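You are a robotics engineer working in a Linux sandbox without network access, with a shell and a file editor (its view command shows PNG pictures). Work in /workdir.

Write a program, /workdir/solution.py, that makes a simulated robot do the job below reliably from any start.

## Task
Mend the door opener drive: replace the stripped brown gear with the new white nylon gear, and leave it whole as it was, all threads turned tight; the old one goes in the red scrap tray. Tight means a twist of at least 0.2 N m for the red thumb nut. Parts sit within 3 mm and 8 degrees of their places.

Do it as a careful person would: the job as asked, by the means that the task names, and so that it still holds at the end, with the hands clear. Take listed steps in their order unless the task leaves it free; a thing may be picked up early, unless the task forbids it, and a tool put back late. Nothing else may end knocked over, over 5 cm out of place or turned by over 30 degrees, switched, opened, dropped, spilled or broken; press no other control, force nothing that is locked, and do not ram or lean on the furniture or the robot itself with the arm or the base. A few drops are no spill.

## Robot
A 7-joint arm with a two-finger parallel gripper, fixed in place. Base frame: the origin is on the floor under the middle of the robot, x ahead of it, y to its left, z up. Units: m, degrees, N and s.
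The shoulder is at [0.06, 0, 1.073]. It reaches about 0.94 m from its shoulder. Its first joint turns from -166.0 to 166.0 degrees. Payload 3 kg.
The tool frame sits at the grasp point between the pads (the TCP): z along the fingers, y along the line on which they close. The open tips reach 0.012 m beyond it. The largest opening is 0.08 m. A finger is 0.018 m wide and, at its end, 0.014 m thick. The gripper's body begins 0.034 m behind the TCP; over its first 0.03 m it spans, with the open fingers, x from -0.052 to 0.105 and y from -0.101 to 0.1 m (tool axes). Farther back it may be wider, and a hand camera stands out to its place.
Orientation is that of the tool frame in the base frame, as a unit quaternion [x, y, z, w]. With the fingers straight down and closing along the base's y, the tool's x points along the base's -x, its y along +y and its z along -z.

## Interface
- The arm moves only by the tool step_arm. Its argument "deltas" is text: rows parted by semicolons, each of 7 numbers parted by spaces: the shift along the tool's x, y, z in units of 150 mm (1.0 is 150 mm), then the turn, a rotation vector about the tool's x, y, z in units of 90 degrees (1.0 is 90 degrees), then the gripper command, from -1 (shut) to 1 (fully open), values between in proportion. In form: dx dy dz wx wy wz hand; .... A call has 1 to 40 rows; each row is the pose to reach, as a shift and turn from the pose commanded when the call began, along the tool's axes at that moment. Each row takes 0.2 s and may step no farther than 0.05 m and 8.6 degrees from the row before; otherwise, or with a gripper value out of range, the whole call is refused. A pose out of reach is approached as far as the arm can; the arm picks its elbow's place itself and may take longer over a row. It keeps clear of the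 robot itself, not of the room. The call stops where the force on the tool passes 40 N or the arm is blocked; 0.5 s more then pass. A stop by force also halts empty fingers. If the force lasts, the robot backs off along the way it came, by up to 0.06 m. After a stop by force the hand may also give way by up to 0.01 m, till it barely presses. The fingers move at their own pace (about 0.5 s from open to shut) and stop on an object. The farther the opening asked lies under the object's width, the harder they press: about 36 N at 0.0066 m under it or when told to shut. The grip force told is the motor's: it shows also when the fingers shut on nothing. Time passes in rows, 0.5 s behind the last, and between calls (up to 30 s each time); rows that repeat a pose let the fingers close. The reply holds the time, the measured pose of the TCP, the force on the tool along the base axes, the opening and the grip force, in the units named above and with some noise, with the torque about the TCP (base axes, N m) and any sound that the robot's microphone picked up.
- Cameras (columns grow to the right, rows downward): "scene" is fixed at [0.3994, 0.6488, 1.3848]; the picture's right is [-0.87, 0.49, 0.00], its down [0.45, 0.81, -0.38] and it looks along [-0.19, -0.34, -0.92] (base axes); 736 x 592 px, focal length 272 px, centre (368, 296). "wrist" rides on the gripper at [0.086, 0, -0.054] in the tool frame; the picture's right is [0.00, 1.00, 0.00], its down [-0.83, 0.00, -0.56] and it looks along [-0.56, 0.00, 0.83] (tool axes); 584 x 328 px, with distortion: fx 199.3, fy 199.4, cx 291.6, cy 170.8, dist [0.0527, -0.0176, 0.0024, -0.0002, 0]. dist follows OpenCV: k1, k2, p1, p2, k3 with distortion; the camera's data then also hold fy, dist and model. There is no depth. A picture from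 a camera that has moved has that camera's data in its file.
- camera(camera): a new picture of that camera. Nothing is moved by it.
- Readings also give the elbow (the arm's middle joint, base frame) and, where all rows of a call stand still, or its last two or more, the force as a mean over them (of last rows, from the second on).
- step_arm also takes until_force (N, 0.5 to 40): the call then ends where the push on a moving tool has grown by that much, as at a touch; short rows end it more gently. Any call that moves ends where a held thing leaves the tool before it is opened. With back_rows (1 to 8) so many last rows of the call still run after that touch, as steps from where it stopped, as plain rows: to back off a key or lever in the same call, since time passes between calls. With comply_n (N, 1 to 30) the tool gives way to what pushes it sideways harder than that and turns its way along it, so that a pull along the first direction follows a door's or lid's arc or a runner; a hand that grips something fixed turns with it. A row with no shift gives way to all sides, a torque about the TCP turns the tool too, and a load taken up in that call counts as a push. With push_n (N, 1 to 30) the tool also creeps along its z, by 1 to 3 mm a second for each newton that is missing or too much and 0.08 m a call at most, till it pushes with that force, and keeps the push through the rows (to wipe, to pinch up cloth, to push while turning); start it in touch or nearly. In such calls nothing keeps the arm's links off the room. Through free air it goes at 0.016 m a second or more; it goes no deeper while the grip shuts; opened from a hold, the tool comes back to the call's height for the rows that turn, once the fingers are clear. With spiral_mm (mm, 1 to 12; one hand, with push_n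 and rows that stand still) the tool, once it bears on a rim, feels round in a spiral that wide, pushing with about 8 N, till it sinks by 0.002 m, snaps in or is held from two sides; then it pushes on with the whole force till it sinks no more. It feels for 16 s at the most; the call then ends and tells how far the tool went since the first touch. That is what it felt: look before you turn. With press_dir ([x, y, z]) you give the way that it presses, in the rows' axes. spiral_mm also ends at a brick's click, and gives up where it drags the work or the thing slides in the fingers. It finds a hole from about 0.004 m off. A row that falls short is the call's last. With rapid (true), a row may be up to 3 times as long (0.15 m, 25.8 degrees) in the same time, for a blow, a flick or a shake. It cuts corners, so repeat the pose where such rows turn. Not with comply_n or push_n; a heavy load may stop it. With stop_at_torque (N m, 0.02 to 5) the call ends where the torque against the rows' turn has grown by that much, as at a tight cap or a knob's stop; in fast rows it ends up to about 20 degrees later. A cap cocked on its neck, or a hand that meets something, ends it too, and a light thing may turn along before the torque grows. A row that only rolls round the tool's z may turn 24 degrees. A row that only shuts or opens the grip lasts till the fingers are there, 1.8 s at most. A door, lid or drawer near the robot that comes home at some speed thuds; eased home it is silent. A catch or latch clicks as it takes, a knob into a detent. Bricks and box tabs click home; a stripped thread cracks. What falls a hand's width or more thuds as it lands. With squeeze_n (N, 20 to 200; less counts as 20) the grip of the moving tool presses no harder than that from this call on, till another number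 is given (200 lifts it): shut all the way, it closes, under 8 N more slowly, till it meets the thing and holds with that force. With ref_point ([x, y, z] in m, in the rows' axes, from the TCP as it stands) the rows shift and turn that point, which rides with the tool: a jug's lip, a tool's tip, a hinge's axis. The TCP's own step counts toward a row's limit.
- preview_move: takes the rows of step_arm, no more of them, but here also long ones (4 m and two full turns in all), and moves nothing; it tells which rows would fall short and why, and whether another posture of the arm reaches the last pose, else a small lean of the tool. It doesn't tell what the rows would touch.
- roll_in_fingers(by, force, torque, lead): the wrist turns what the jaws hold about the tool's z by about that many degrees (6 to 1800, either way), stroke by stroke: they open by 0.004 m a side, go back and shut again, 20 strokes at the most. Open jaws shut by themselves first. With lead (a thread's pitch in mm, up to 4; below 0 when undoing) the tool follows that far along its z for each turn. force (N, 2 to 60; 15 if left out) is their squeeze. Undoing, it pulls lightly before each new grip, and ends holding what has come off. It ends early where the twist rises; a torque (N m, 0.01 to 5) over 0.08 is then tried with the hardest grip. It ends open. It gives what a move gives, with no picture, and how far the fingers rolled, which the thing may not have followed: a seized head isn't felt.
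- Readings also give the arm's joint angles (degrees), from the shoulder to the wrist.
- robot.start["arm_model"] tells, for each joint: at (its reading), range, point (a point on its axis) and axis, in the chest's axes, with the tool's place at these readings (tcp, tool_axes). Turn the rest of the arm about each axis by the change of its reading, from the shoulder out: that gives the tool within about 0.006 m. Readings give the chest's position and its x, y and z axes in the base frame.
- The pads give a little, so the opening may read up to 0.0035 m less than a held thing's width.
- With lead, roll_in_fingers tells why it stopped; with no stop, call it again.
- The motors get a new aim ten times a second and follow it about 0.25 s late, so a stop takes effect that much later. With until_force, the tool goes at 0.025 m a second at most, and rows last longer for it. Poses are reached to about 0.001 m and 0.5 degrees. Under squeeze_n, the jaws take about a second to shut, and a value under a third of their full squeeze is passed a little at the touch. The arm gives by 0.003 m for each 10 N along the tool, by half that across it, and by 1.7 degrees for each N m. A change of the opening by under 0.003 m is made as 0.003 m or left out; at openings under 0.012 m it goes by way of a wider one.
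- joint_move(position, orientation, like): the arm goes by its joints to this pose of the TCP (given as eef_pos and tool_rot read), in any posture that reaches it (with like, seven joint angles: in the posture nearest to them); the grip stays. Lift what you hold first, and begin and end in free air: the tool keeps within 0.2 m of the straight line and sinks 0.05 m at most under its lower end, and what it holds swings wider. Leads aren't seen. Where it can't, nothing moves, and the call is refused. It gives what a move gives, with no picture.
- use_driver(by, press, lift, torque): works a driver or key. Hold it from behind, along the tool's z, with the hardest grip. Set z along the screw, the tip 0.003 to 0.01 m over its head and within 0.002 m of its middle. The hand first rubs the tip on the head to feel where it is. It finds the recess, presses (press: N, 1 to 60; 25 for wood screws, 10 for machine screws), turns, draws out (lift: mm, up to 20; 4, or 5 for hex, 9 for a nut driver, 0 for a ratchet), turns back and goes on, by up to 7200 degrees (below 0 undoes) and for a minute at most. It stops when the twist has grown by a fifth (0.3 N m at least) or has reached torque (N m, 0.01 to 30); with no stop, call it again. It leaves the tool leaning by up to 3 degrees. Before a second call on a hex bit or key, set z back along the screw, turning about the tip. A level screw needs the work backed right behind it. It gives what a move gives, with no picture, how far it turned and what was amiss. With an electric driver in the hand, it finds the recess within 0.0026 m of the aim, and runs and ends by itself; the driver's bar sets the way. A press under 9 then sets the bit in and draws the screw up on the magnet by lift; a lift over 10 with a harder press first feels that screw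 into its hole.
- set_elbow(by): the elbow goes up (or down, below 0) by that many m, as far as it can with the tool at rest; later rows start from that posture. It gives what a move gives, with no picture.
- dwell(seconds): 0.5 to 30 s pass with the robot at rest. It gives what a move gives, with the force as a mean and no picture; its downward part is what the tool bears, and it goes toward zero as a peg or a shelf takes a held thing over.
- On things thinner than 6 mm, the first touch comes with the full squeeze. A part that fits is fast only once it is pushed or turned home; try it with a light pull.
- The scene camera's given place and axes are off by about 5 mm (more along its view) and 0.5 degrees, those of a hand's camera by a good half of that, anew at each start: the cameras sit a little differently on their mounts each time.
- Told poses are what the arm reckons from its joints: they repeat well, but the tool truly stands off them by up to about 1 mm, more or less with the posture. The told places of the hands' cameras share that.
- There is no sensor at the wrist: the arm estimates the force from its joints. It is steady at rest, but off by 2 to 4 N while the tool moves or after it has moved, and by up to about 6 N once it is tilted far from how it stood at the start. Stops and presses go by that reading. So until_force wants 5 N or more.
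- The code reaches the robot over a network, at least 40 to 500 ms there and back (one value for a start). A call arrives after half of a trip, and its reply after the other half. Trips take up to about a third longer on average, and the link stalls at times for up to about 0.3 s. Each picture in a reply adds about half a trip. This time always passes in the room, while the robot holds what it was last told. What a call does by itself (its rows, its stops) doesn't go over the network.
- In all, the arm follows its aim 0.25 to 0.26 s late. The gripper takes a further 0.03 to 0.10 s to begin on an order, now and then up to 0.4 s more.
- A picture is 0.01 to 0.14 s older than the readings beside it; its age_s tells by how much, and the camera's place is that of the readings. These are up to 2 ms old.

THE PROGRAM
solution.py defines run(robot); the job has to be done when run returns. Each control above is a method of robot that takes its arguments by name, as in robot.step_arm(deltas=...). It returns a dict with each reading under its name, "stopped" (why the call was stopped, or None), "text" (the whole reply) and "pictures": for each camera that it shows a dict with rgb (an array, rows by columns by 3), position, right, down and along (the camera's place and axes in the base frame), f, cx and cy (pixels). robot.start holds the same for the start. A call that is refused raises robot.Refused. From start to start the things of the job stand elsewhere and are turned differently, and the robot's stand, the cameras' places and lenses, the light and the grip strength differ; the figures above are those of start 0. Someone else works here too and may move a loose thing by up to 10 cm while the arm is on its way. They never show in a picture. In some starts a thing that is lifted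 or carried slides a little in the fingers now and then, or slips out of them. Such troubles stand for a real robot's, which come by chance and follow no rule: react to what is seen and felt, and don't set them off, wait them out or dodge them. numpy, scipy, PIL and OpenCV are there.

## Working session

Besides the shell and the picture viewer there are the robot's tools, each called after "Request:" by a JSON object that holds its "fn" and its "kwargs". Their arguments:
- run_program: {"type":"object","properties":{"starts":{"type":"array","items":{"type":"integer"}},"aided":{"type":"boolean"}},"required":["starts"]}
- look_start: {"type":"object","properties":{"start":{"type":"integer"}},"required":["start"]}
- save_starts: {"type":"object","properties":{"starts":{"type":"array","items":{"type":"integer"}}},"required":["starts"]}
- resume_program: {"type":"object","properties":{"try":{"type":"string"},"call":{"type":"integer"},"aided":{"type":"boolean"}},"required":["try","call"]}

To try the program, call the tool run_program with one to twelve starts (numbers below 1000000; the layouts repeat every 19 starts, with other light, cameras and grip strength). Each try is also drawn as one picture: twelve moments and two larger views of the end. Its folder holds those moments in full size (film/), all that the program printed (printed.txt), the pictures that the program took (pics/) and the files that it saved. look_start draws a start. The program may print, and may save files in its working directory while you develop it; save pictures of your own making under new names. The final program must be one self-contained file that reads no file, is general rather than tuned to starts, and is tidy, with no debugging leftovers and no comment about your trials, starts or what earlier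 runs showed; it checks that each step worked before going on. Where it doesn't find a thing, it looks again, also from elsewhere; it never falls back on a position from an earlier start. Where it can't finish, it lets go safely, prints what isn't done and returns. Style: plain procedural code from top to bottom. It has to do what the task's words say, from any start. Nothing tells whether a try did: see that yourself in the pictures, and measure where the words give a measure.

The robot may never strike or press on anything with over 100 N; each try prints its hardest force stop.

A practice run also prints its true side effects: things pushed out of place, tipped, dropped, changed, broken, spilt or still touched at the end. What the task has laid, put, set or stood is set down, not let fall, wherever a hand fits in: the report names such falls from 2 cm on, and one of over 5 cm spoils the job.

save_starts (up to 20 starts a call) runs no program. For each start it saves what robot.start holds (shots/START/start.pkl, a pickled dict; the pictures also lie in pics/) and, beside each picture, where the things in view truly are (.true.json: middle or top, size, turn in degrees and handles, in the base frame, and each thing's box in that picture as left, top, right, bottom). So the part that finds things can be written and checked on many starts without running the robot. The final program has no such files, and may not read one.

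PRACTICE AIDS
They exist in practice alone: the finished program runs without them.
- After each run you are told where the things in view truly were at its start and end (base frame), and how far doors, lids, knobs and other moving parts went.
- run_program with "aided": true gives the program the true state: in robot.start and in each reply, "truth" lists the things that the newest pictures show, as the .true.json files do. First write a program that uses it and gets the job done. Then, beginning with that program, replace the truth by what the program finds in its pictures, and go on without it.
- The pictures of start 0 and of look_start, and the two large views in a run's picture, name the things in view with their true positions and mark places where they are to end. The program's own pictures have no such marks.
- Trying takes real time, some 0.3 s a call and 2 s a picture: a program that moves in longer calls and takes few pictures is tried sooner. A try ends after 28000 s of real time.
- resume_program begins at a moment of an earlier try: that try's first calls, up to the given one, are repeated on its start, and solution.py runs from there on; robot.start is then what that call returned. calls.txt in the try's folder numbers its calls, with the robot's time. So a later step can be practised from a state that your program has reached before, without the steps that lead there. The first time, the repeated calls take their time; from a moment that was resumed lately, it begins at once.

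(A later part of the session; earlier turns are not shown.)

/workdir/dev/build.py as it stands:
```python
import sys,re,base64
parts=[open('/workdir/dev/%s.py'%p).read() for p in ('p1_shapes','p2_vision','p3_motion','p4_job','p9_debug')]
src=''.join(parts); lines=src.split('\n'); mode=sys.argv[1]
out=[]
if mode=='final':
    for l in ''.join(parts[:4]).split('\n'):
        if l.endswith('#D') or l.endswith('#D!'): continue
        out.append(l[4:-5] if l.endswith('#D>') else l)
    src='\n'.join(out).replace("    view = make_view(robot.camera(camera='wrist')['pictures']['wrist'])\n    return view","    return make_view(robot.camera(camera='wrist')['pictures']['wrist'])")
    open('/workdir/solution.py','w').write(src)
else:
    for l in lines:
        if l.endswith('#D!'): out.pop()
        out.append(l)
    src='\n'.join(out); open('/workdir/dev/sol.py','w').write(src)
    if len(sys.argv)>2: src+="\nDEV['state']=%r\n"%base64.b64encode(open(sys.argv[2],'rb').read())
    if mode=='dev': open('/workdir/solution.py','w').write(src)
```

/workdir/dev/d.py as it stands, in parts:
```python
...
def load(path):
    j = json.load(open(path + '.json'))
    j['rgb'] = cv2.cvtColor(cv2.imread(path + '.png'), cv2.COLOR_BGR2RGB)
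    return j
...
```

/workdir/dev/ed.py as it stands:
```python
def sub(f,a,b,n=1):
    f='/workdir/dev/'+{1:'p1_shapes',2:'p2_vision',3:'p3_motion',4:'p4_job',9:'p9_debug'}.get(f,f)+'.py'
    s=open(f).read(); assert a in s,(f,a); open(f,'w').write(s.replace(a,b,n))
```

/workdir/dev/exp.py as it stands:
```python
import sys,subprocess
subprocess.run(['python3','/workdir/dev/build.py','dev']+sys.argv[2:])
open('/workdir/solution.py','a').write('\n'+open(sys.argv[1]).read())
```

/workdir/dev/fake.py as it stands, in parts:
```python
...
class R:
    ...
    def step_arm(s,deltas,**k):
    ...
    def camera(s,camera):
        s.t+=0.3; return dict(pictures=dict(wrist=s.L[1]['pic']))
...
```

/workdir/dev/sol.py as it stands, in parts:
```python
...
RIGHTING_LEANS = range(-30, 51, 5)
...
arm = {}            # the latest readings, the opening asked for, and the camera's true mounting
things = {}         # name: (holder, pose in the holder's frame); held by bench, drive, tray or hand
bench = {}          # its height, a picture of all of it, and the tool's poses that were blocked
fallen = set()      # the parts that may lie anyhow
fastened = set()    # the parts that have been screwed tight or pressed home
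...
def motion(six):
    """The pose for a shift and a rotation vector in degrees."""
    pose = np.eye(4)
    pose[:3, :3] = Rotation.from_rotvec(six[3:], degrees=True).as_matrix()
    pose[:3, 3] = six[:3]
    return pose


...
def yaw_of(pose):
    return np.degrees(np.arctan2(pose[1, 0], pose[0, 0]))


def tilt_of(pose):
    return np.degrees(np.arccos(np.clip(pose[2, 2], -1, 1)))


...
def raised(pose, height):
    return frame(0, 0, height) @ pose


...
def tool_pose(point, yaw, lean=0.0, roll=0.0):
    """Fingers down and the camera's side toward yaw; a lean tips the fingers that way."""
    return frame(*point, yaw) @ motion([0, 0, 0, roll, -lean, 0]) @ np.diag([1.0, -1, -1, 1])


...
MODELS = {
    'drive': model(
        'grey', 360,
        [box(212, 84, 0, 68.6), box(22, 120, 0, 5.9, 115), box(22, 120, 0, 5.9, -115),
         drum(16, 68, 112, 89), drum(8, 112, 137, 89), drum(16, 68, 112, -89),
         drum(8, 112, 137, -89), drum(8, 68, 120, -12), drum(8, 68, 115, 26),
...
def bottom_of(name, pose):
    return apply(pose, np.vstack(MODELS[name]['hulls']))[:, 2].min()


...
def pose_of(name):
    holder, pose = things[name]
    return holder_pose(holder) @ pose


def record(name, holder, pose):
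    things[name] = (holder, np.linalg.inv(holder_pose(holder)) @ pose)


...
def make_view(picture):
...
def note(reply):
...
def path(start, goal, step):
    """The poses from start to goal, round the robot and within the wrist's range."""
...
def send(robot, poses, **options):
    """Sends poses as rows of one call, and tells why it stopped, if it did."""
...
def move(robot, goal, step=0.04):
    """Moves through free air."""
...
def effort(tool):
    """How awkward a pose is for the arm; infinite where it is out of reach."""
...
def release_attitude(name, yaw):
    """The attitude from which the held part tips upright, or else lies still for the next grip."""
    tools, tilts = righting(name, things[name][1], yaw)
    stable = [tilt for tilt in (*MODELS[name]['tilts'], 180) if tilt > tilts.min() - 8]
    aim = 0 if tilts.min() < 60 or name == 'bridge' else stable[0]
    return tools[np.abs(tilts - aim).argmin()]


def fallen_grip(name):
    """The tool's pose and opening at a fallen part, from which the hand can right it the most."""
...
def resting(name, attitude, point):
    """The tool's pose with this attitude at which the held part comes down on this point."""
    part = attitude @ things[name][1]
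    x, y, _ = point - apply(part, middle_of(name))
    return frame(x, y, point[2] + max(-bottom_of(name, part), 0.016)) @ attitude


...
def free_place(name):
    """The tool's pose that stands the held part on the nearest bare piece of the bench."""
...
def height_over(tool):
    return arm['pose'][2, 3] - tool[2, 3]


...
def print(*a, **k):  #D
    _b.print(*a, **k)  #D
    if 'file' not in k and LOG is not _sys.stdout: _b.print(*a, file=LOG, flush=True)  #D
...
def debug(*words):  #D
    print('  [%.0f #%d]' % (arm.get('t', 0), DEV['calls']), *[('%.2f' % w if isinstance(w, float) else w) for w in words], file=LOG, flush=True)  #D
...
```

```bash
cd /workdir && awk -F'[#\\]]' '$2>=38 && $2<=70' runs/027_start3/log.txt | cut -c1-170; echo; awk -F'[#\\]]' '$2>=19 && $2<=30' runs/017_start3/log.txt | cut -c1-170; grep -l 'sprocket slipped' runs/*/log.txt; grep -h 'sprocket slipped' runs/*/log.txt | grep mishap
```

```text
  [65 #38]    reply (1, {}) z 915.4 F [-0.1, 1.9, 0.3] T [-0.22, -0.18, -0.1] open 34.1 g 0.10 []
  [68 #40]    reply (1, {}) z 915.3 F [0.0, 1.9, 0.3] T [-0.22, -0.17, -0.11] open 40.1 g 0.10 []
  [69 #42] drive moved [ 0.06  0.18 -0.16  0.    0.   -0.02] edges 0.74
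  [69 #42]    height -0.14
  [69 #42] inspect sprocket drive [ 0.02 -0.01 -0.   -0.    0.   13.85] edges 0.51
  [69 #42]    truth sprocket [ 0.2 -0.1  0.3 -0.7] tilt 0 edges 0.51
  [75 #44]    reply (12, {'until_force': 8}) z 918.1 F [-0.1, 1.8, -0.2] T [-0.17, -0.09, -0.05] open 40.1 g 0.10 []
  [77 #45]    reply (9, {'until_force': 8}) z 889.2 F [-0.1, 1.3, 1.1] T [-0.17, 0.01, 0.0] open 40.1 g 0.10 []
  [79 #46]    reply (1, {}) z 889.5 F [-0.3, 0.9, 3.3] T [-0.17, 0.04, -0.01] open 23.2 g 23.20 []
  [80 #47]    reply (1, {}) z 889.5 F [-0.1, 1.1, 3.5] T [-0.17, 0.04, -0.01] open 23.0 g 38.10 []
  [84 #49]    reply (6, {}) z 915.9 F [-0.3, 1.4, -0.6] T [-0.19, -0.03, -0.01] open 19.9 g 0.00 ['stopped in row 4: the held thing left the tool; the commanded pose is n
  [84 #49] mishap the sprocket slipped
  [85 #50]    reply (1, {}) z 915.8 F [-0.2, 1.4, -0.6] T [-0.18, -0.03, -0.01] open 33.8 g 0.10 []
  [87 #52]    reply (1, {}) z 915.8 F [-0.2, 1.5, -0.7] T [-0.2, -0.02, 0.0] open 39.8 g 0.10 []
  [89 #54] drive moved [ 0.11 -0.04 -0.11  0.    0.   -0.02] edges 0.74
  [89 #54]    height -0.37
  [89 #54] inspect sprocket drive [  0.03  -0.01  -0.     0.     0.   -12.78] edges 0.49
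  [89 #54]    truth sprocket [ 0.3 -0.2  0.3 -0.6] tilt 0 edges 0.49
  [94 #56]    reply (12, {'until_force': 8}) z 918.0 F [0.1, 2.9, -0.2] T [-0.26, 0.02, -0.08] open 39.8 g 0.20 []
  [97 #57]    reply (9, {'until_force': 8}) z 889.5 F [-0.6, 3.3, 1.0] T [-0.38, -0.12, 0.04] open 39.8 g 0.00 []
  [98 #58]    reply (1, {}) z 889.6 F [-0.6, 3.3, 0.7] T [-0.34, -0.13, 0.01] open 23.2 g 23.40 []
  [100 #59]    reply (1, {}) z 889.6 F [-0.5, 3.2, 0.7] T [-0.34, -0.14, 0.0] open 23.0 g 38.30 []
  [103 #61]    reply (6, {}) z 915.8 F [-1.5, 3.0, -0.6] T [-0.35, -0.16, -0.12] open 19.7 g 1.00 ['stopped in row 4: the held thing left the tool; the commanded pose is 
  [103 #61] mishap the sprocket slipped
  [104 #62]    reply (1, {}) z 915.8 F [-1.3, 2.6, -0.4] T [-0.3, -0.13, -0.14] open 34.0 g 0.10 []
  [107 #64]    reply (1, {}) z 915.7 F [-1.2, 2.5, -0.4] T [-0.29, -0.14, -0.13] open 40.0 g 0.00 []
  [108 #66] drive moved [ 0.   -0.44 -0.22  0.    0.   -0.12] edges 0.73
  [108 #66]    height -0.50
  [108 #66] inspect sprocket drive [-0.03 -0.   -0.    0.    0.   -6.29] edges 0.49
  [108 #66]    truth sprocket [ 1.  -0.6  0.3 -0.3] tilt 0 edges 0.49
  [113 #68]    reply (12, {'until_force': 8}) z 918.7 F [0.0, 1.2, 0.5] T [-0.12, -0.05, -0.1] open 40.0 g 0.10 []
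  [116 #69]    reply (9, {'until_force': 8}) z 888.3 F [-1.2, 2.0, -0.9] T [-0.28, -0.18, -0.21] open 40.0 g 0.10 []
  [118 #70]    reply (1, {}) z 887.9 F [-1.2, 1.8, -0.5] T [-0.26, -0.18, -0.17] open 23.2 g 23.20 []

  [34 #19] drive moved [ 0.   -0.34 -0.08  0.    0.   -0.05] edges 0.74
  [34 #19] inspect sprocket drive [-0.   -0.01 -0.54  0.    0.    0.76] edges 0.44
  [34 #19]    truth sprocket [ 0.3  0.2 -0.2  0.5] tilt 0 edges 0.44
  [38 #21]    reply (10, {'until_force': 8}) z 887.6 F [0.9, 1.7, -0.3] T [-0.23, 0.09, 0.02] open 40.0 []
  [40 #22]    reply (1, {}) z 888.0 F [0.4, 1.2, -0.7] T [-0.15, -0.01, -0.09] open 23.2 []
  [42 #23]    reply (6, {}) z 910.2 F [-0.8, 2.0, -2.1] T [-0.14, -0.16, -0.21] open 23.2 ['heard: pop']
  [50 #27]    reply (13, {'until_force': 8}) z 772.8 F [-0.4, 1.5, -0.9] T [-0.19, -0.06, -0.06] open 23.2 []
  [55 #28]    reply (36, {'until_force': 6}) z 757.6 F [-0.8, 1.8, 0.4] T [-0.38, -0.13, -0.03] open 23.2 ["stopped in row 20: the force on the tool changed by as much as
  [55 #28] set down sprocket True high by -0.94
  [56 #29]    reply (1, {}) z 757.6 F [-0.9, 2.1, 0.1] T [-0.37, -0.13, -0.03] open 40.1 []
runs/018_start9/log.txt
runs/020_start30/log.txt
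runs/025_start7/log.txt
runs/027_start3/log.txt
  [1029 #283] mishap the sprocket slipped
  [32 #22] mishap the sprocket slipped
  [148 #77] mishap the sprocket slipped
  [45 #25] mishap the sprocket slipped
  [64 #37] mishap the sprocket slipped
  [84 #49] mishap the sprocket slipped
  [103 #61] mishap the sprocket slipped
```

```bash
cd /workdir && for d in runs/020_* runs/021_* runs/025_* runs/027_*; do echo "$d: $(grep -m1 -h 'pop' $d/log.txt | cut -c1-130)"; done; awk -F'[#\\]]' '$2>=70 && $2<=76' runs/027_start3/log.txt | cut -c1-170;  awk -F'[#\\]]' '$2>=19 && $2<=36' runs/020_start30/log.txt | cut -c1-190
```

```text
runs/020_start29:   [37 #20]    reply (6, {}) z 909.8 F [-0.5, 1.7, -2.2] T [-0.1, -0.05, -0.1] open 22.9 ['heard: pop']
runs/020_start30:   [30 #20]    reply (6, {}) z 909.6 F [3.0, -0.3, -1.6] T [0.15, 0.55, -0.13] open 22.8 ['heard: pop']
runs/020_start31:   [38 #26]    reply (6, {}) z 909.3 F [1.8, 0.5, -0.3] T [-0.05, 0.02, 0.01] open 22.9 ['heard: pop']
runs/020_start32:   [34 #20]    reply (6, {}) z 909.7 F [-0.4, 0.5, -1.5] T [0.07, -0.24, -0.33] open 23.1 ['heard: pop']
runs/020_start35:   [36 #24]    reply (6, {}) z 909.7 F [0.1, -0.1, -2.3] T [0.12, -0.05, -0.02] open 23.0 ['heard: pop']
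runs/020_start36:   [39 #19]    reply (6, {}) z 909.8 F [-0.3, 0.1, -0.4] T [0.08, -0.19, -0.12] open 23.0 ['heard: pop']
runs/020_start37:   [40 #23]    reply (6, {}) z 909.1 F [-2.2, -0.3, -1.3] T [0.11, -0.27, -0.21] open 22.8 ['heard: pop']
runs/020_start38:   [36 #21]    reply (6, {}) z 910.1 F [0.7, -1.0, -0.9] T [0.05, -0.05, 0.01] open 23.0 ['heard: pop']
runs/021_start16:   [36 #23]    reply (4, {}) z 899.8 F [0.1, 0.6, -1.1] T [0.01, -0.01, 0.05] open 22.8 g 44.30 ['heard: pop']
runs/021_start30:   [31 #21]    reply (4, {}) z 899.1 F [3.0, -1.4, -1.1] T [0.14, 0.52, -0.05] open 23.1 g 41.00 ['heard: pop']
runs/021_start32:   [35 #20]    reply (4, {}) z 899.9 F [-0.2, 1.0, -1.8] T [-0.01, -0.06, -0.39] open 23.1 g 35.60 ['heard: pop']
runs/021_start35:   [37 #25]    reply (4, {}) z 900.6 F [-0.1, -0.5, -3.3] T [0.04, -0.05, 0.02] open 22.8 g 46.30 ['heard: pop']
runs/025_start1:   [31 #20]    reply (4, {}) z 899.4 F [-0.2, -0.7, -1.1] T [0.07, 0.01, -0.05] open 23.1 g 41.00 ['heard: pop']
runs/025_start10:   [39 #21]    reply (4, {}) z 900.2 F [-0.4, -2.2, -0.9] T [0.2, -0.11, -0.12] open 23.1 g 38.50 ['heard: pop']
runs/025_start12:   [32 #23]    reply (4, {}) z 899.7 F [0.0, 1.0, 0.2] T [-0.02, 0.15, -0.06] open 23.2 g 43.70 ['heard: pop']
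runs/025_start14:   [35 #20]    reply (4, {}) z 899.8 F [-1.7, 0.3, -1.1] T [-0.16, 0.12, 0.11] open 23.1 g 37.30 ['heard: pop']
runs/025_start2:   [33 #21]    reply (4, {}) z 899.6 F [1.8, 0.9, -0.2] T [-0.15, 0.4, -0.03] open 23.0 g 37.10 ['heard: pop']
runs/025_start3:   [44 #24]    reply (4, {}) z 901.1 F [-1.1, 2.0, -2.7] T [-0.2, -0.19, -0.19] open 23.2 g 38.10 ['heard: pop']
runs/025_start5:   [30 #21]    reply (4, {}) z 900.1 F [-0.3, 0.6, -0.5] T [-0.33, -0.02, -0.14] open 23.1 g 35.50 ['heard: pop']
runs/025_start7:   [34 #20]    reply (4, {}) z 899.4 F [-0.1, 0.9, -2.7] T [-0.2, -0.07, -0.04] open 22.9 g 47.60 ['heard: pop']
runs/027_start1:   [29 #19]    reply (4, {}) z 899.4 F [-1.0, 0.5, -2.5] T [-0.08, -0.1, -0.01] open 23.1 g 40.30 ['heard: pop']
runs/027_start10:   [39 #21]    reply (4, {}) z 900.6 F [-0.9, -2.3, -0.9] T [0.21, -0.15, -0.08] open 23.0 g 38.70 ['heard: pop']
runs/027_start11:   [38 #21]    reply (4, {}) z 900.8 F [-0.8, 2.9, -2.2] T [-0.37, -0.08, 0.02] open 22.9 g 43.60 ['heard: pop']
runs/027_start14:   [36 #20]    reply (4, {}) z 899.8 F [0.0, -0.1, -0.3] T [-0.09, 0.11, 0.17] open 23.1 g 37.30 ['heard: pop']
runs/027_start2:   [34 #21]    reply (4, {}) z 900.4 F [1.3, -1.6, -1.9] T [0.23, 0.16, 0.0] open 22.9 g 36.70 ['heard: pop']
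runs/027_start3:   [123 #73]    reply (6, {}) z 922.6 F [-0.3, 1.7, -2.3] T [-0.26, -0.15, -0.3] open 22.9 g 22.90 ['heard: pop']
runs/027_start5:   [30 #21]    reply (4, {}) z 900.4 F [0.2, 0.5, -0.6] T [-0.29, 0.04, -0.15] open 23.1 g 35.40 ['heard: pop']
runs/027_start7:   [35 #21]    reply (4, {}) z 899.4 F [1.4, 1.5, -1.2] T [-0.19, 0.15, -0.19] open 22.9 g 47.80 ['heard: pop']
  [118 #70]    reply (1, {}) z 887.9 F [-1.2, 1.8, -0.5] T [-0.26, -0.18, -0.17] open 23.2 g 23.20 []
  [119 #71]    reply (1, {}) z 887.9 F [-1.3, 1.9, -0.4] T [-0.26, -0.18, -0.17] open 22.9 g 38.40 []
  [123 #73]    reply (6, {}) z 922.6 F [-0.3, 1.7, -2.3] T [-0.26, -0.15, -0.3] open 22.9 g 22.90 ['heard: pop']
  [28 #19]    reply (1, {}) z 887.8 F [1.2, -0.7, -1.3] T [0.3, 0.55, 0.18] open 23.1 []
  [30 #20]    reply (6, {}) z 909.6 F [3.0, -0.3, -1.6] T [0.15, 0.55, -0.13] open 22.8 ['heard: pop']
  [32 #22]    reply (4, {}) z 917.9 F [2.3, 1.3, 0.4] T [-0.18, 0.31, -0.04] open 0.0 ['heard: thud, thud', 'stopped in row 4: the held thing left the tool; the commanded pose is now the mea
  [32 #22] mishap the sprocket slipped
  [34 #23]    reply (1, {}) z 917.8 F [2.1, 1.2, 0.1] T [-0.16, 0.35, -0.03] open 33.9 []
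  [36 #25]    reply (1, {}) z 917.8 F [2.1, 1.1, 0.0] T [-0.14, 0.34, -0.03] open 39.9 []
  [37 #27] inspect sprocket bench [  0.29   9.1    0.25   0.     0.   -15.98] edges 0.52
  [37 #27]    truth sprocket [-0.8 -0.1 -0.5 -1. ] tilt 0 edges 0.52
  [37 #27] STEP ('motor-side nut', 'bench') left 13
  [38 #28]    reply (1, {}) z 827.6 F [0.4, -0.7, -1.0] T [0.36, 0.19, -0.08] open 42.9 []
  [40 #30] drive moved [ 0.1  -0.45 -0.2   0.    0.   -0.03] edges 0.75
  [40 #30]    height -0.31
  [40 #30] inspect motor-side nut drive [ 0.01 -0.01  0.    0.    0.   -0.  ] edges 0.78
  [40 #30]    truth motor-side nut [ 0.1  0.7 -0.8  0. ] tilt 0 edges 0.78
  [44 #31]    reply (11, {'until_force': 8}) z 911.3 F [1.3, -1.0, 0.7] T [0.08, 0.13, -0.01] open 42.9 []
  [46 #32]    reply (10, {'until_force': 8}) z 878.0 F [2.6, -0.5, 0.0] T [0.39, 0.38, 0.19] open 42.9 []
  [112 #33]    reply None z 884.0 F [0.4, 0.8, -0.9] T [0.2, 0.18, -0.13] open 42.0 ['fingers rolled: -950.0', 'strokes: 6']
  [184 #36]    reply None z 890.1 F [1.0, -1.0, 0.0] T [0.33, 0.3, -0.01] open 41.1 ['fingers rolled: -950.0', 'strokes: 6']
```

```bash
cd /workdir && cat > dev/x/e8.py <<'EOF'
def run(robot):
    arm.update(mount=np.eye(4), jaws=0.0, snapped=False)
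    bench.update(height=0.74, blocked=[])
    note(robot.start)
    start = arm['pose']
    robot.camera(camera='wrist')
    for k in range(1, 13):
        r = robot.step_arm(deltas='0 0 %.5f 0 0 0 -1; 0 0 %.5f 0 0 0 -1' % (-0.002 / 0.15, -0.002 / 0.15))
        print(k, 'z %.1f' % (r['eef_pos'][2] * 1000), r['ft_force'], r['torque'], r['opening'], r['grasp_force'], r['stopped'], [l for l in r['text'].split('\n') if 'heard' in l])
        if k % 3 == 0: robot.camera(camera='wrist'); robot.camera(camera='scene')
EOF
python3 dev/exp.py dev/x/e8.py
```

```text
(no output)
```

Request:
{"fn": "resume_program", "kwargs": {"try": "027_start3", "call": 23, "aided": true}}

```text
start 3: the program ran to its end; ended at 63 s after 21 calls; force stops 0; side effects: opener sprocket is still touched; picture: runs/028_start3/film.png
truly, at the start (base frame, m): white nylon gear middle [0.762, 0.305, 0.754], turned -123.0 degrees; output gear middle [0.601, 0.535, 0.854], turned -38.0 degrees; gear bridge middle [0.581, 0.551, 0.858], turned -38.0 degrees; red thumb nut middle [0.511, 0.606, 0.873], turned -38.0 degrees; red thumb nut middle [0.651, 0.496, 0.873], turned -38.0 degrees; drive sprocket middle [0.602, 0.534, 0.879], turned -38.0 degrees; stripped brown gear middle [0.572, 0.558, 0.826], turned -38.0 degrees; scrap tray top [0.404, 0.729, 0.744], turned -19.0 degrees
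truly, at the end (base frame, m): white nylon gear middle [0.762, 0.305, 0.754], turned -123.0 degrees; output gear middle [0.602, 0.535, 0.854], turned -38.0 degrees; gear bridge middle [0.581, 0.551, 0.858], turned -38.0 degrees; red thumb nut middle [0.511, 0.606, 0.873], turned -38.0 degrees; red thumb nut middle [0.651, 0.496, 0.873], turned -38.0 degrees; drive sprocket middle [0.602, 0.534, 0.903], turned -38.0 degrees; stripped brown gear middle [0.572, 0.558, 0.826], turned -38.0 degrees; scrap tray top [0.404, 0.729, 0.744], turned -19.0 degrees; motor pinion middle [0.542, 0.582, 0.819], turned to 0.0 degrees (shut 0.0, open 360.0); door opener drive middle [0.581, 0.551, 0.809], turned -38.0 degrees; leaflet middle [0.779, 0.79, 0.873], turned -42.0 degrees; red scrap tray middle [0.404, 0.729, 0.755], turned -19.0 degrees
truly, parts that move: motor pinion turns from 0 (shut) to 360 (open) degrees: 0 at the start, 0 to 0 on the way, 0 at the end
1 z 889.2 [-1.2, 1.8, -3.7] [-0.26, -0.28, -0.06] 0.0232 38.6 None []
2 z 890.8 [-0.4, 2.3, -0.1] [-0.31, -0.25, -0.04] 0.0232 38.3 None ['heard: pop']
3 z 894.1 [-1.4, 2.5, -1.5] [-0.34, -0.24, -0.1] 0.0232 37.9 None []
4 z 896.3 [-0.4, 2.6, -1.4] [-0.33, -0.15, -0.15] 0.0232 38.5 None []
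5 z 898.2 [-0.5, 3.2, -1.7] [-0.35, -0.08, -0.15] 0.0232 38.4 None []
6 z 900.0 [-0.6, 2.7, -1.6] [-0.28, -0.07, -0.16] 0.0232 37.9 None []
7 z 902.4 [-0.4, 2.8, -1.6] [-0.33, -0.03, -0.17] 0.0232 38.6 None []
8 z 904.2 [-0.3, 2.7, -2.2] [-0.3, -0.04, -0.21] 0.0232 38.1 None []
9 z 906.2 [0.0, 2.7, -1.9] [-0.3, -0.06, -0.16] 0.0232 37.9 None []
10 z 907.8 [0.1, 2.2, -2.1] [-0.27, -0.04, -0.22] 0.0232 38.4 None []
11 z 909.8 [0.1, 1.9, -2.2] [-0.25, -0.03, -0.19] 0.0232 38.3 None []
12 z 912.6 [-0.6, 2.0, -1.8] [-0.28, -0.07, -0.24] 0.0232 37.9 None []
```

```bash
cd /workdir && cat > dev/x/e8.py <<'EOF'
def run(robot):
    r = robot.start
    def show(k, r):
        print(k, np.array(r['eef_pos']) * 1000, r['ft_force'], r['torque'], r['opening'], r['grasp_force'], r['stopped'], [l for l in r['text'].split('\n') if 'heard' in l])
    def truth():
        r = robot.camera(camera='scene')
        print('   ', [(t['name'][:12], np.round(np.array(t['centre']) * 1000, 1), t.get('tilt')) for t in r['truth'] if any(k in t['name'] for k in ('sprocket', 'output', 'door')) and 'centre' in t])
    show(0, r); truth(); robot.camera(camera='wrist')
    for k in range(1, 7):
        d = 0 if k == 1 else -0.002 / 0.15
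        r = robot.step_arm(deltas='0 0 %.5f 0 0 0 -1; 0 0 %.5f 0 0 0 -1' % (d, d))
        show(k, r); truth()
EOF
python3 dev/exp.py dev/x/e8.py
```

```text
(no output)
```

Request:
{"fn": "resume_program", "kwargs": {"try": "027_start3", "call": 24, "aided": true}}

```text
start 3: the program ran to its end; ended at 56 s after 14 calls; force stops 0; side effects: opener sprocket is still touched; picture: runs/029_start3/film.png
truly, at the start (base frame, m): white nylon gear middle [0.762, 0.305, 0.754], turned -123.0 degrees; output gear middle [0.601, 0.535, 0.854], turned -38.0 degrees; gear bridge middle [0.581, 0.551, 0.858], turned -38.0 degrees; red thumb nut middle [0.511, 0.606, 0.873], turned -38.0 degrees; red thumb nut middle [0.651, 0.496, 0.873], turned -38.0 degrees; drive sprocket middle [0.602, 0.534, 0.879], turned -38.0 degrees; stripped brown gear middle [0.572, 0.558, 0.826], turned -38.0 degrees; scrap tray top [0.404, 0.729, 0.744], turned -19.0 degrees
truly, at the end (base frame, m): white nylon gear middle [0.762, 0.305, 0.754], turned -123.0 degrees; output gear middle [0.601, 0.534, 0.854], turned -38.0 degrees; gear bridge middle [0.581, 0.55, 0.858], turned -39.0 degrees; red thumb nut middle [0.511, 0.606, 0.873], turned -39.0 degrees; red thumb nut middle [0.651, 0.495, 0.873], turned -39.0 degrees; drive sprocket middle [0.603, 0.534, 0.901], turned -37.0 degrees; stripped brown gear middle [0.572, 0.558, 0.826], turned -39.0 degrees; scrap tray top [0.404, 0.729, 0.744], turned -19.0 degrees; motor pinion middle [0.542, 0.581, 0.819], turned to -0.0 degrees (shut 0.0, open 360.0); door opener drive middle [0.581, 0.55, 0.809], turned -39.0 degrees; leaflet middle [0.779, 0.79, 0.873], turned -42.0 degrees; red scrap tray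 middle [0.404, 0.729, 0.755], turned -19.0 degrees
truly, parts that move: motor pinion turns from 0 (shut) to 360 (open) degrees: 0 at the start, 0 to 0 on the way, -0 at the end
0 [602.4 534.  889.3] [3.9, 5.7, -19.0] [-0.21, -0.24, -0.17] 0.0232 38.0 None []
    [('output gear', array([601., 534., 855.]), 0), ('drive sprock', array([601., 534., 880.]), 0), ('door opener ', array([581., 551., 809.]), 0)]
1 [602.3 534.  889.4] [3.5, 5.5, -18.6] [-0.22, -0.24, -0.15] 0.0232 38.4 None []
    [('output gear', array([601., 534., 855.]), 0), ('drive sprock', array([601., 534., 880.]), 0), ('door opener ', array([581., 551., 809.]), 0)]
2 [603.3 533.8 902.3] [-0.5, 1.6, -2.0] [-0.25, -0.11, 0.01] 0.023 37.5 None ['heard: pop']
    [('output gear', array([601., 534., 854.]), 0), ('drive sprock', array([603., 534., 893.]), 1), ('door opener ', array([581., 550., 809.]), 0)]
3 [603.4 534.  904.3] [-1.1, 1.0, -2.0] [-0.18, -0.14, -0.09] 0.023 38.1 None []
    [('output gear', array([601., 534., 854.]), 0), ('drive sprock', array([602., 534., 895.]), 1), ('door opener ', array([581., 550., 809.]), 0)]
4 [603.3 534.  906.2] [-1.3, 1.4, -2.7] [-0.18, -0.11, -0.14] 0.023 37.3 None []
    [('output gear', array([601., 534., 854.]), 0), ('drive sprock', array([602., 534., 896.]), 1), ('door opener ', array([581., 550., 809.]), 0)]
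5 [603.2 533.8 908.6] [-1.3, 1.2, -2.4] [-0.19, -0.14, -0.16] 0.023 37.4 None []
    [('output gear', array([601., 534., 854.]), 0), ('drive sprock', array([603., 534., 899.]), 1), ('door opener ', array([581., 550., 809.]), 0)]
6 [603.5 533.8 910.5] [-1.1, 1.3, -2.6] [-0.2, -0.1, -0.16] 0.023 37.7 None []
    [('output gear', array([601., 534., 854.]), 0), ('drive sprock', array([603., 534., 901.]), 1), ('door opener ', array([581., 550., 809.]), 0)]
```

```bash
cd /workdir && python3 - <<'EOF'
import glob,re,collections,numpy as np
H=collections.defaultdict(list)
for f in sorted(glob.glob('runs/02[0-7]_*/log.txt')+glob.glob('runs/018_*/log.txt')):
    L=open(f).read().split('\n')
    for i,l in enumerate(L[:-2]):
        m=re.search(r'\]\s+height (-?[\d.]+)',l)
        if m:
            n=re.search(r'inspect (.*?) drive .*edges ([-\d.]+)',L[i+1])
            if n and float(n.group(2))>0.22: H[n.group(1)].append((float(m.group(1)),float(n.group(2)),f[5:-8]))
for k,v in H.items():
    h=np.array([x[0] for x in v]); print(k,len(h),np.percentile(h,[0,5,50,95,100]).round(1),'edges min %.2f'%min(x[1] for x in v),[x for x in v if abs(x[0])>1.5][:6])
EOF
```

```text
sprocket 58 [-1.3 -0.9 -0.5 -0.2 -0.1] edges min 0.43 []
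motor-side nut 49 [-0.8 -0.6 -0.3  0.1  0.4] edges min 0.68 []
output-side nut 49 [-0.6 -0.4  0.   0.5  0.9] edges min 0.75 []
bridge 51 [-0.1 -0.   0.4  1.1 18.7] edges min 0.41 [(18.66, 0.41, '018_start16'), (18.6, 0.85, '020_start35')]
output gear 50 [-2.2 -1.4  0.3  0.9  1.6] edges min 0.35 [(1.57, 0.37, '020_start38'), (-1.72, 0.43, '025_start10'), (-2.18, 0.42, '027_start10')]
collar 48 [-1.3 -1.1 -0.6  0.7  1.4] edges min 0.37 []
brown gear 27 [-0.5 -0.3 -0.   0.2  0.3] edges min 0.36 []
pinion 25 [-0.2 -0.1  0.1  0.4  0.5] edges min 0.49 []
white gear 20 [-0.4 -0.3 -0.   0.7  0.7] edges min 0.50 []
```

```bash
cd /workdir && python3 - <<'EOF'
import sys; sys.path.insert(0,'dev')
from ed import sub
sub(3,"""    stable = [tilt for tilt in (*MODELS[name]['tilts'], 180) if tilt > tilts.min() - 8]
    aim = 0 if tilts.min() < 60 or name == 'bridge' else stable[0]
""","""    halfway = max(tilt % 180 for tilt in MODELS[name]['tilts'])
    aim = 0 if tilts.min() < 60 or name == 'bridge' else halfway
""")
sub(3,"""                tools[0] = resting(name, release_attitude(name, yaw_of(part)), point)
            if (effort(tools[0]) < np.inf and effort(tools[1]) < 10
""","""                tools[0] = resting(name, release_attitude(name, yaw_of(part)), point)
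                if name != 'bridge' and tilt_of(tools[0] @ things[name][1]) > 60:
                    tools += [tool_pose(point + [0, 0, 0.02], yaw_of(part), lean)
                              for lean in (min(RIGHTING_LEANS), max(RIGHTING_LEANS))]
            if (effort(tools[1]) < 10 and max(map(effort, tools)) < np.inf
""")
sub(4,"overlap < 0.5:","overlap < 0.54:")
sub(4,"guess[2, 3] + 0.004:","guess[2, 3] + 0.0025:")
sub(4,"""        move(robot, raised(tool, height_over(tool)))
        debug('tighten, high by', height_over(tool) * 1000)  #D
        if stopped and 'rose to the torque' in stopped:
            if height_over(tool) > 0.005:
                break
            return fastened.add(name)
""","""        debug('tighten, high by', height_over(tool) * 1000)  #D
        move(robot, raised(tool, 0.004))
        if stopped and 'rose to the torque' in stopped:
            return fastened.add(name)
""")
sub(4,"""    send(robot, path(arm['pose'], raised(arm['pose'], 0.012), 0.004))
""","""    move(robot, raised(arm['pose'], 0.017), 0.003)
""")
EOF
cat dev/fake.py | head -80; ls runs/027_start7 runs/027_start11
```

```text
import sys,time; sys.path.insert(0,'/workdir/dev')
from d import *; import sol as S
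from sol import *
import os; os.chdir('/tmp')
class R:
    class Refused(Exception): pass
    def __init__(s,L): s.L=L; s.P=toolpose(L[0]['state']); s.o=0.08; s.t=0; s.start=s.rep(); s.n=0; s.minc=1
    def rep(s,st=None): return dict(eef_pos=s.P[:3,3].copy(),tool_rot=Rotation.from_matrix(s.P[:3,:3]).as_quat(),opening=s.o,stopped=st,t=s.t,ft_force=0,torque=0,text='snap',**{'joint angles':[0]*7})
    def step_arm(s,deltas,**k):
        rows=np.array([[float(x) for x in r.split()] for r in deltas.split(';')]); assert len(rows)<=40
        prev=np.eye(4)
        for r in rows:
            M=motion(np.r_[r[:3]*.15,r[3:6]*90]); d=difference(prev,M); prev=M
            assert np.linalg.norm(d[:3])<=0.05 and np.linalg.norm(d[3:])<=8.6,d
            if S.effort(s.P@M)==np.inf: print('UNREACH',to_polar(s.P@M))
        s.P=s.P@M; s.t+=0.5+0.2*len(rows); s.o=(r[6]+1)*0.04; s.n+=1
        if cur[0] and s.o<MODELS[cur[0]]['width']*MM: s.o=MODELS[cur[0]]['width']*MM
        return s.rep()
    def roll_in_fingers(s,by,**k):
        s.o=0.027 if by<0 else 0.042; return s.rep('rose to the torque')
    def camera(s,camera):
        s.t+=0.3; return dict(pictures=dict(wrist=s.L[1]['pic']))
cur=[None]; real_bring=S.bring; real_feel=S.feel
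def bring(robot,name,holder):
    cur[0]=name; t0=time.time(); real_bring(robot,name,holder)
    if 0: l=np.linalg.inv(pose_of('drive'))@pose_of(name); out.append('%s(%d,%d,%d)'%(name[:8],l[0,3]*1e3,l[1,3]*1e3,yaw_of(l)))
S.bring=bring
def feel(robot,goal,force,step=0.002):
    real_feel(robot,raised(goal,{6:0.02,8:0.004*(step==0.002),24:0.015,20:0.007}[force]),force,step); return force==6
S.feel=feel
real_easiest=S.easiest
def easiest(tools,name):
    t=real_easiest(tools,name); p=to_polar(t); k='%s tw%.0f lean%.0f str%.3f clr%.0f|'%(name[:5],p[5],np.hypot(*p[3:5]),np.linalg.norm(wrist(t)[0]-SHOULDER),clearance(t,MODELS[name]['jaws']*MM,name)*1e3)
    if np.hypot(*p[3:5])>1 and k not in out: out.append(k)
    return t
S.easiest=easiest
S.debug=lambda *a:None; S.checkpoint=lambda *a:None; S.finish=lambda:None
for s in map(int,sys.argv[1:]):
    L=log(s); T={t['name']:t for l in L for t in l['truth']}; out=[]
    P=lambda n: frame(*T[n]['centre'][:2],.74,T[n]['yaw'])
    S.spot_drive=lambda v: record_drive(P('door opener drive')) or True
    S.track=lambda v,n,g,*a,**k:(g,0.7 if n!='sprocket' or abs(wrap(yaw_of(pose_of('drive'))-T['door opener drive']['yaw']))<90 else 0)
    S.refine=lambda v,e,p,*a,**k:p
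    S.align_camera=lambda v:0
    S.hunt=lambda v,n,*a:[{'leaflet':lambda:P('leaflet')@LEAFLET_STANCE,'tray':lambda:P('red scrap tray'),'white gear':lambda:P('white nylon gear')}[n]()]
    r=R(L); t0=time.time(); run(r); print(s,'t %.0f calls %d cpu %.0f'%(r.t,r.n,time.time()-t0),*out,flush=True)
runs/027_start11:
calls.txt
film
film.png
log.txt
pics
pics.pkl
printed.txt
solution.py
state1.pkl
state10.pkl
state11.pkl
state12.pkl
state13.pkl
state14.pkl
state2.pkl
state3.pkl
state4.pkl
state5.pkl
state6.pkl
state7.pkl
state8.pkl
state9.pkl

runs/027_start7:
calls.txt
film
film.png
log.txt
pics
pics.pkl
printed.txt
solution.py
state14.pkl
```

```bash
cd /workdir && python3 dev/build.py lib && cat > dev/x/fp.py <<'EOF'
import sys,glob,pickle,time; sys.path.insert(0,'/workdir/dev')
import sol as S
from sol import *
seen=set()
for f in sorted(glob.glob('/workdir/runs/*/state7.pkl'),reverse=True):
    k=int(f.split('start')[1].split('/')[0])%19
    if k in seen: continue
    a,b,h,pic,left,calls=pickle.load(open(f,'rb'))
    if 'tray' not in a or 'leaflet' not in a: continue
    seen.add(k); out=[]
    for name in ('white gear','sprocket','motor-side nut'):
        things.clear(); things.update(a); arm.update(b,opening=0.08); bench.update(height=h,blocked=[]); bench['view']=make_view(pic)
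        fallen.clear(); fallen.add(name)
        p=pose_of(name)@motion([0,0,0,180,0,0]); p=raised(p,h-bottom_of(name,p)); record(name,'bench',p)
        try:
            tool,o=fallen_grip(name); arm.update(pose=tool,opening=o-0.016); record(name,'hand',p)
            t0=time.time(); t=free_place(name)
            out.append('%s tilt %.0f d %.0f %.1fs'%(name[:5],tilt_of(t@things[name][1]),1000*np.linalg.norm((t-tool)[:2,3]),time.time()-t0))
        except RuntimeError as e: out.append(name[:5]+' '+str(e)[:22].upper())
    print(k,' | '.join(out),flush=True)
EOF
python3 dev/x/fp.py
```

```text
5 white tilt 130 d 154 1.0s | sproc tilt 125 d 222 1.1s | motor tilt 110 d 186 0.6s
11 white tilt 130 d 119 0.7s | sproc tilt 125 d 188 0.4s | motor tilt 100 d 75 0.3s
10 white tilt 130 d 64 0.4s | sproc tilt 125 d 235 0.6s | motor tilt 115 d 293 2.8s
3 white tilt 130 d 27 0.1s | sproc tilt 20 d 11 0.0s | motor tilt 100 d 54 0.4s
14 white tilt 130 d 29 0.2s | sproc tilt 130 d 35 0.2s | motor tilt 100 d 262 3.4s
12 white tilt 130 d 88 0.6s | sproc tilt 125 d 68 0.3s | motor tilt 100 d 38 0.2s
16 white THE HAND CANNOT GET AT | sproc tilt 125 d 252 1.1s | motor tilt 110 d 282 1.4s
13 white tilt 130 d 151 1.5s | sproc tilt 125 d 268 1.6s | motor tilt 100 d 86 0.5s
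0 white tilt 130 d 186 1.7s | sproc tilt 125 d 240 1.2s | motor tilt 100 d 157 0.8s
18 white tilt 130 d 55 0.2s | sproc tilt 125 d 221 0.5s | motor tilt 100 d 157 1.1s
17 white tilt 130 d 22 0.1s | sproc tilt 125 d 275 1.5s | motor tilt 110 d 159 0.9s
9 white tilt 130 d 61 0.5s | sproc tilt 125 d 272 1.6s | motor tilt 105 d 156 1.2s
8 white tilt 130 d 47 0.2s | sproc tilt 125 d 239 0.4s | motor tilt 115 d 244 0.8s
7 white tilt 130 d 15 0.1s | sproc tilt 130 d 323 2.4s | motor tilt 120 d 274 2.2s
6 white tilt 130 d 118 0.9s | sproc tilt 125 d 230 0.6s | motor tilt 100 d 235 0.8s
4 white tilt 130 d 123 0.9s | sproc tilt 130 d 236 0.5s | motor tilt 100 d 387 5.3s
1 white tilt 130 d 138 1.4s | sproc tilt 125 d 231 0.9s | motor tilt 100 d 155 0.6s
2 white tilt 130 d 119 1.0s | sproc tilt 125 d 219 0.7s | motor tilt 110 d 323 2.8s
```

```bash
cd /workdir && python3 dev/build.py lib && timeout 500 python3 dev/fake.py 1 7 2>&1 | tail -5; python3 dev/build.py dev
```

```text
The drive is mended and the old gear is in the scrap tray.
1 t 387 calls 218 cpu 8 brown tw20 lean10 str0.631 clr12|
The drive is mended and the old gear is in the scrap tray.
7 t 398 calls 224 cpu 9
```

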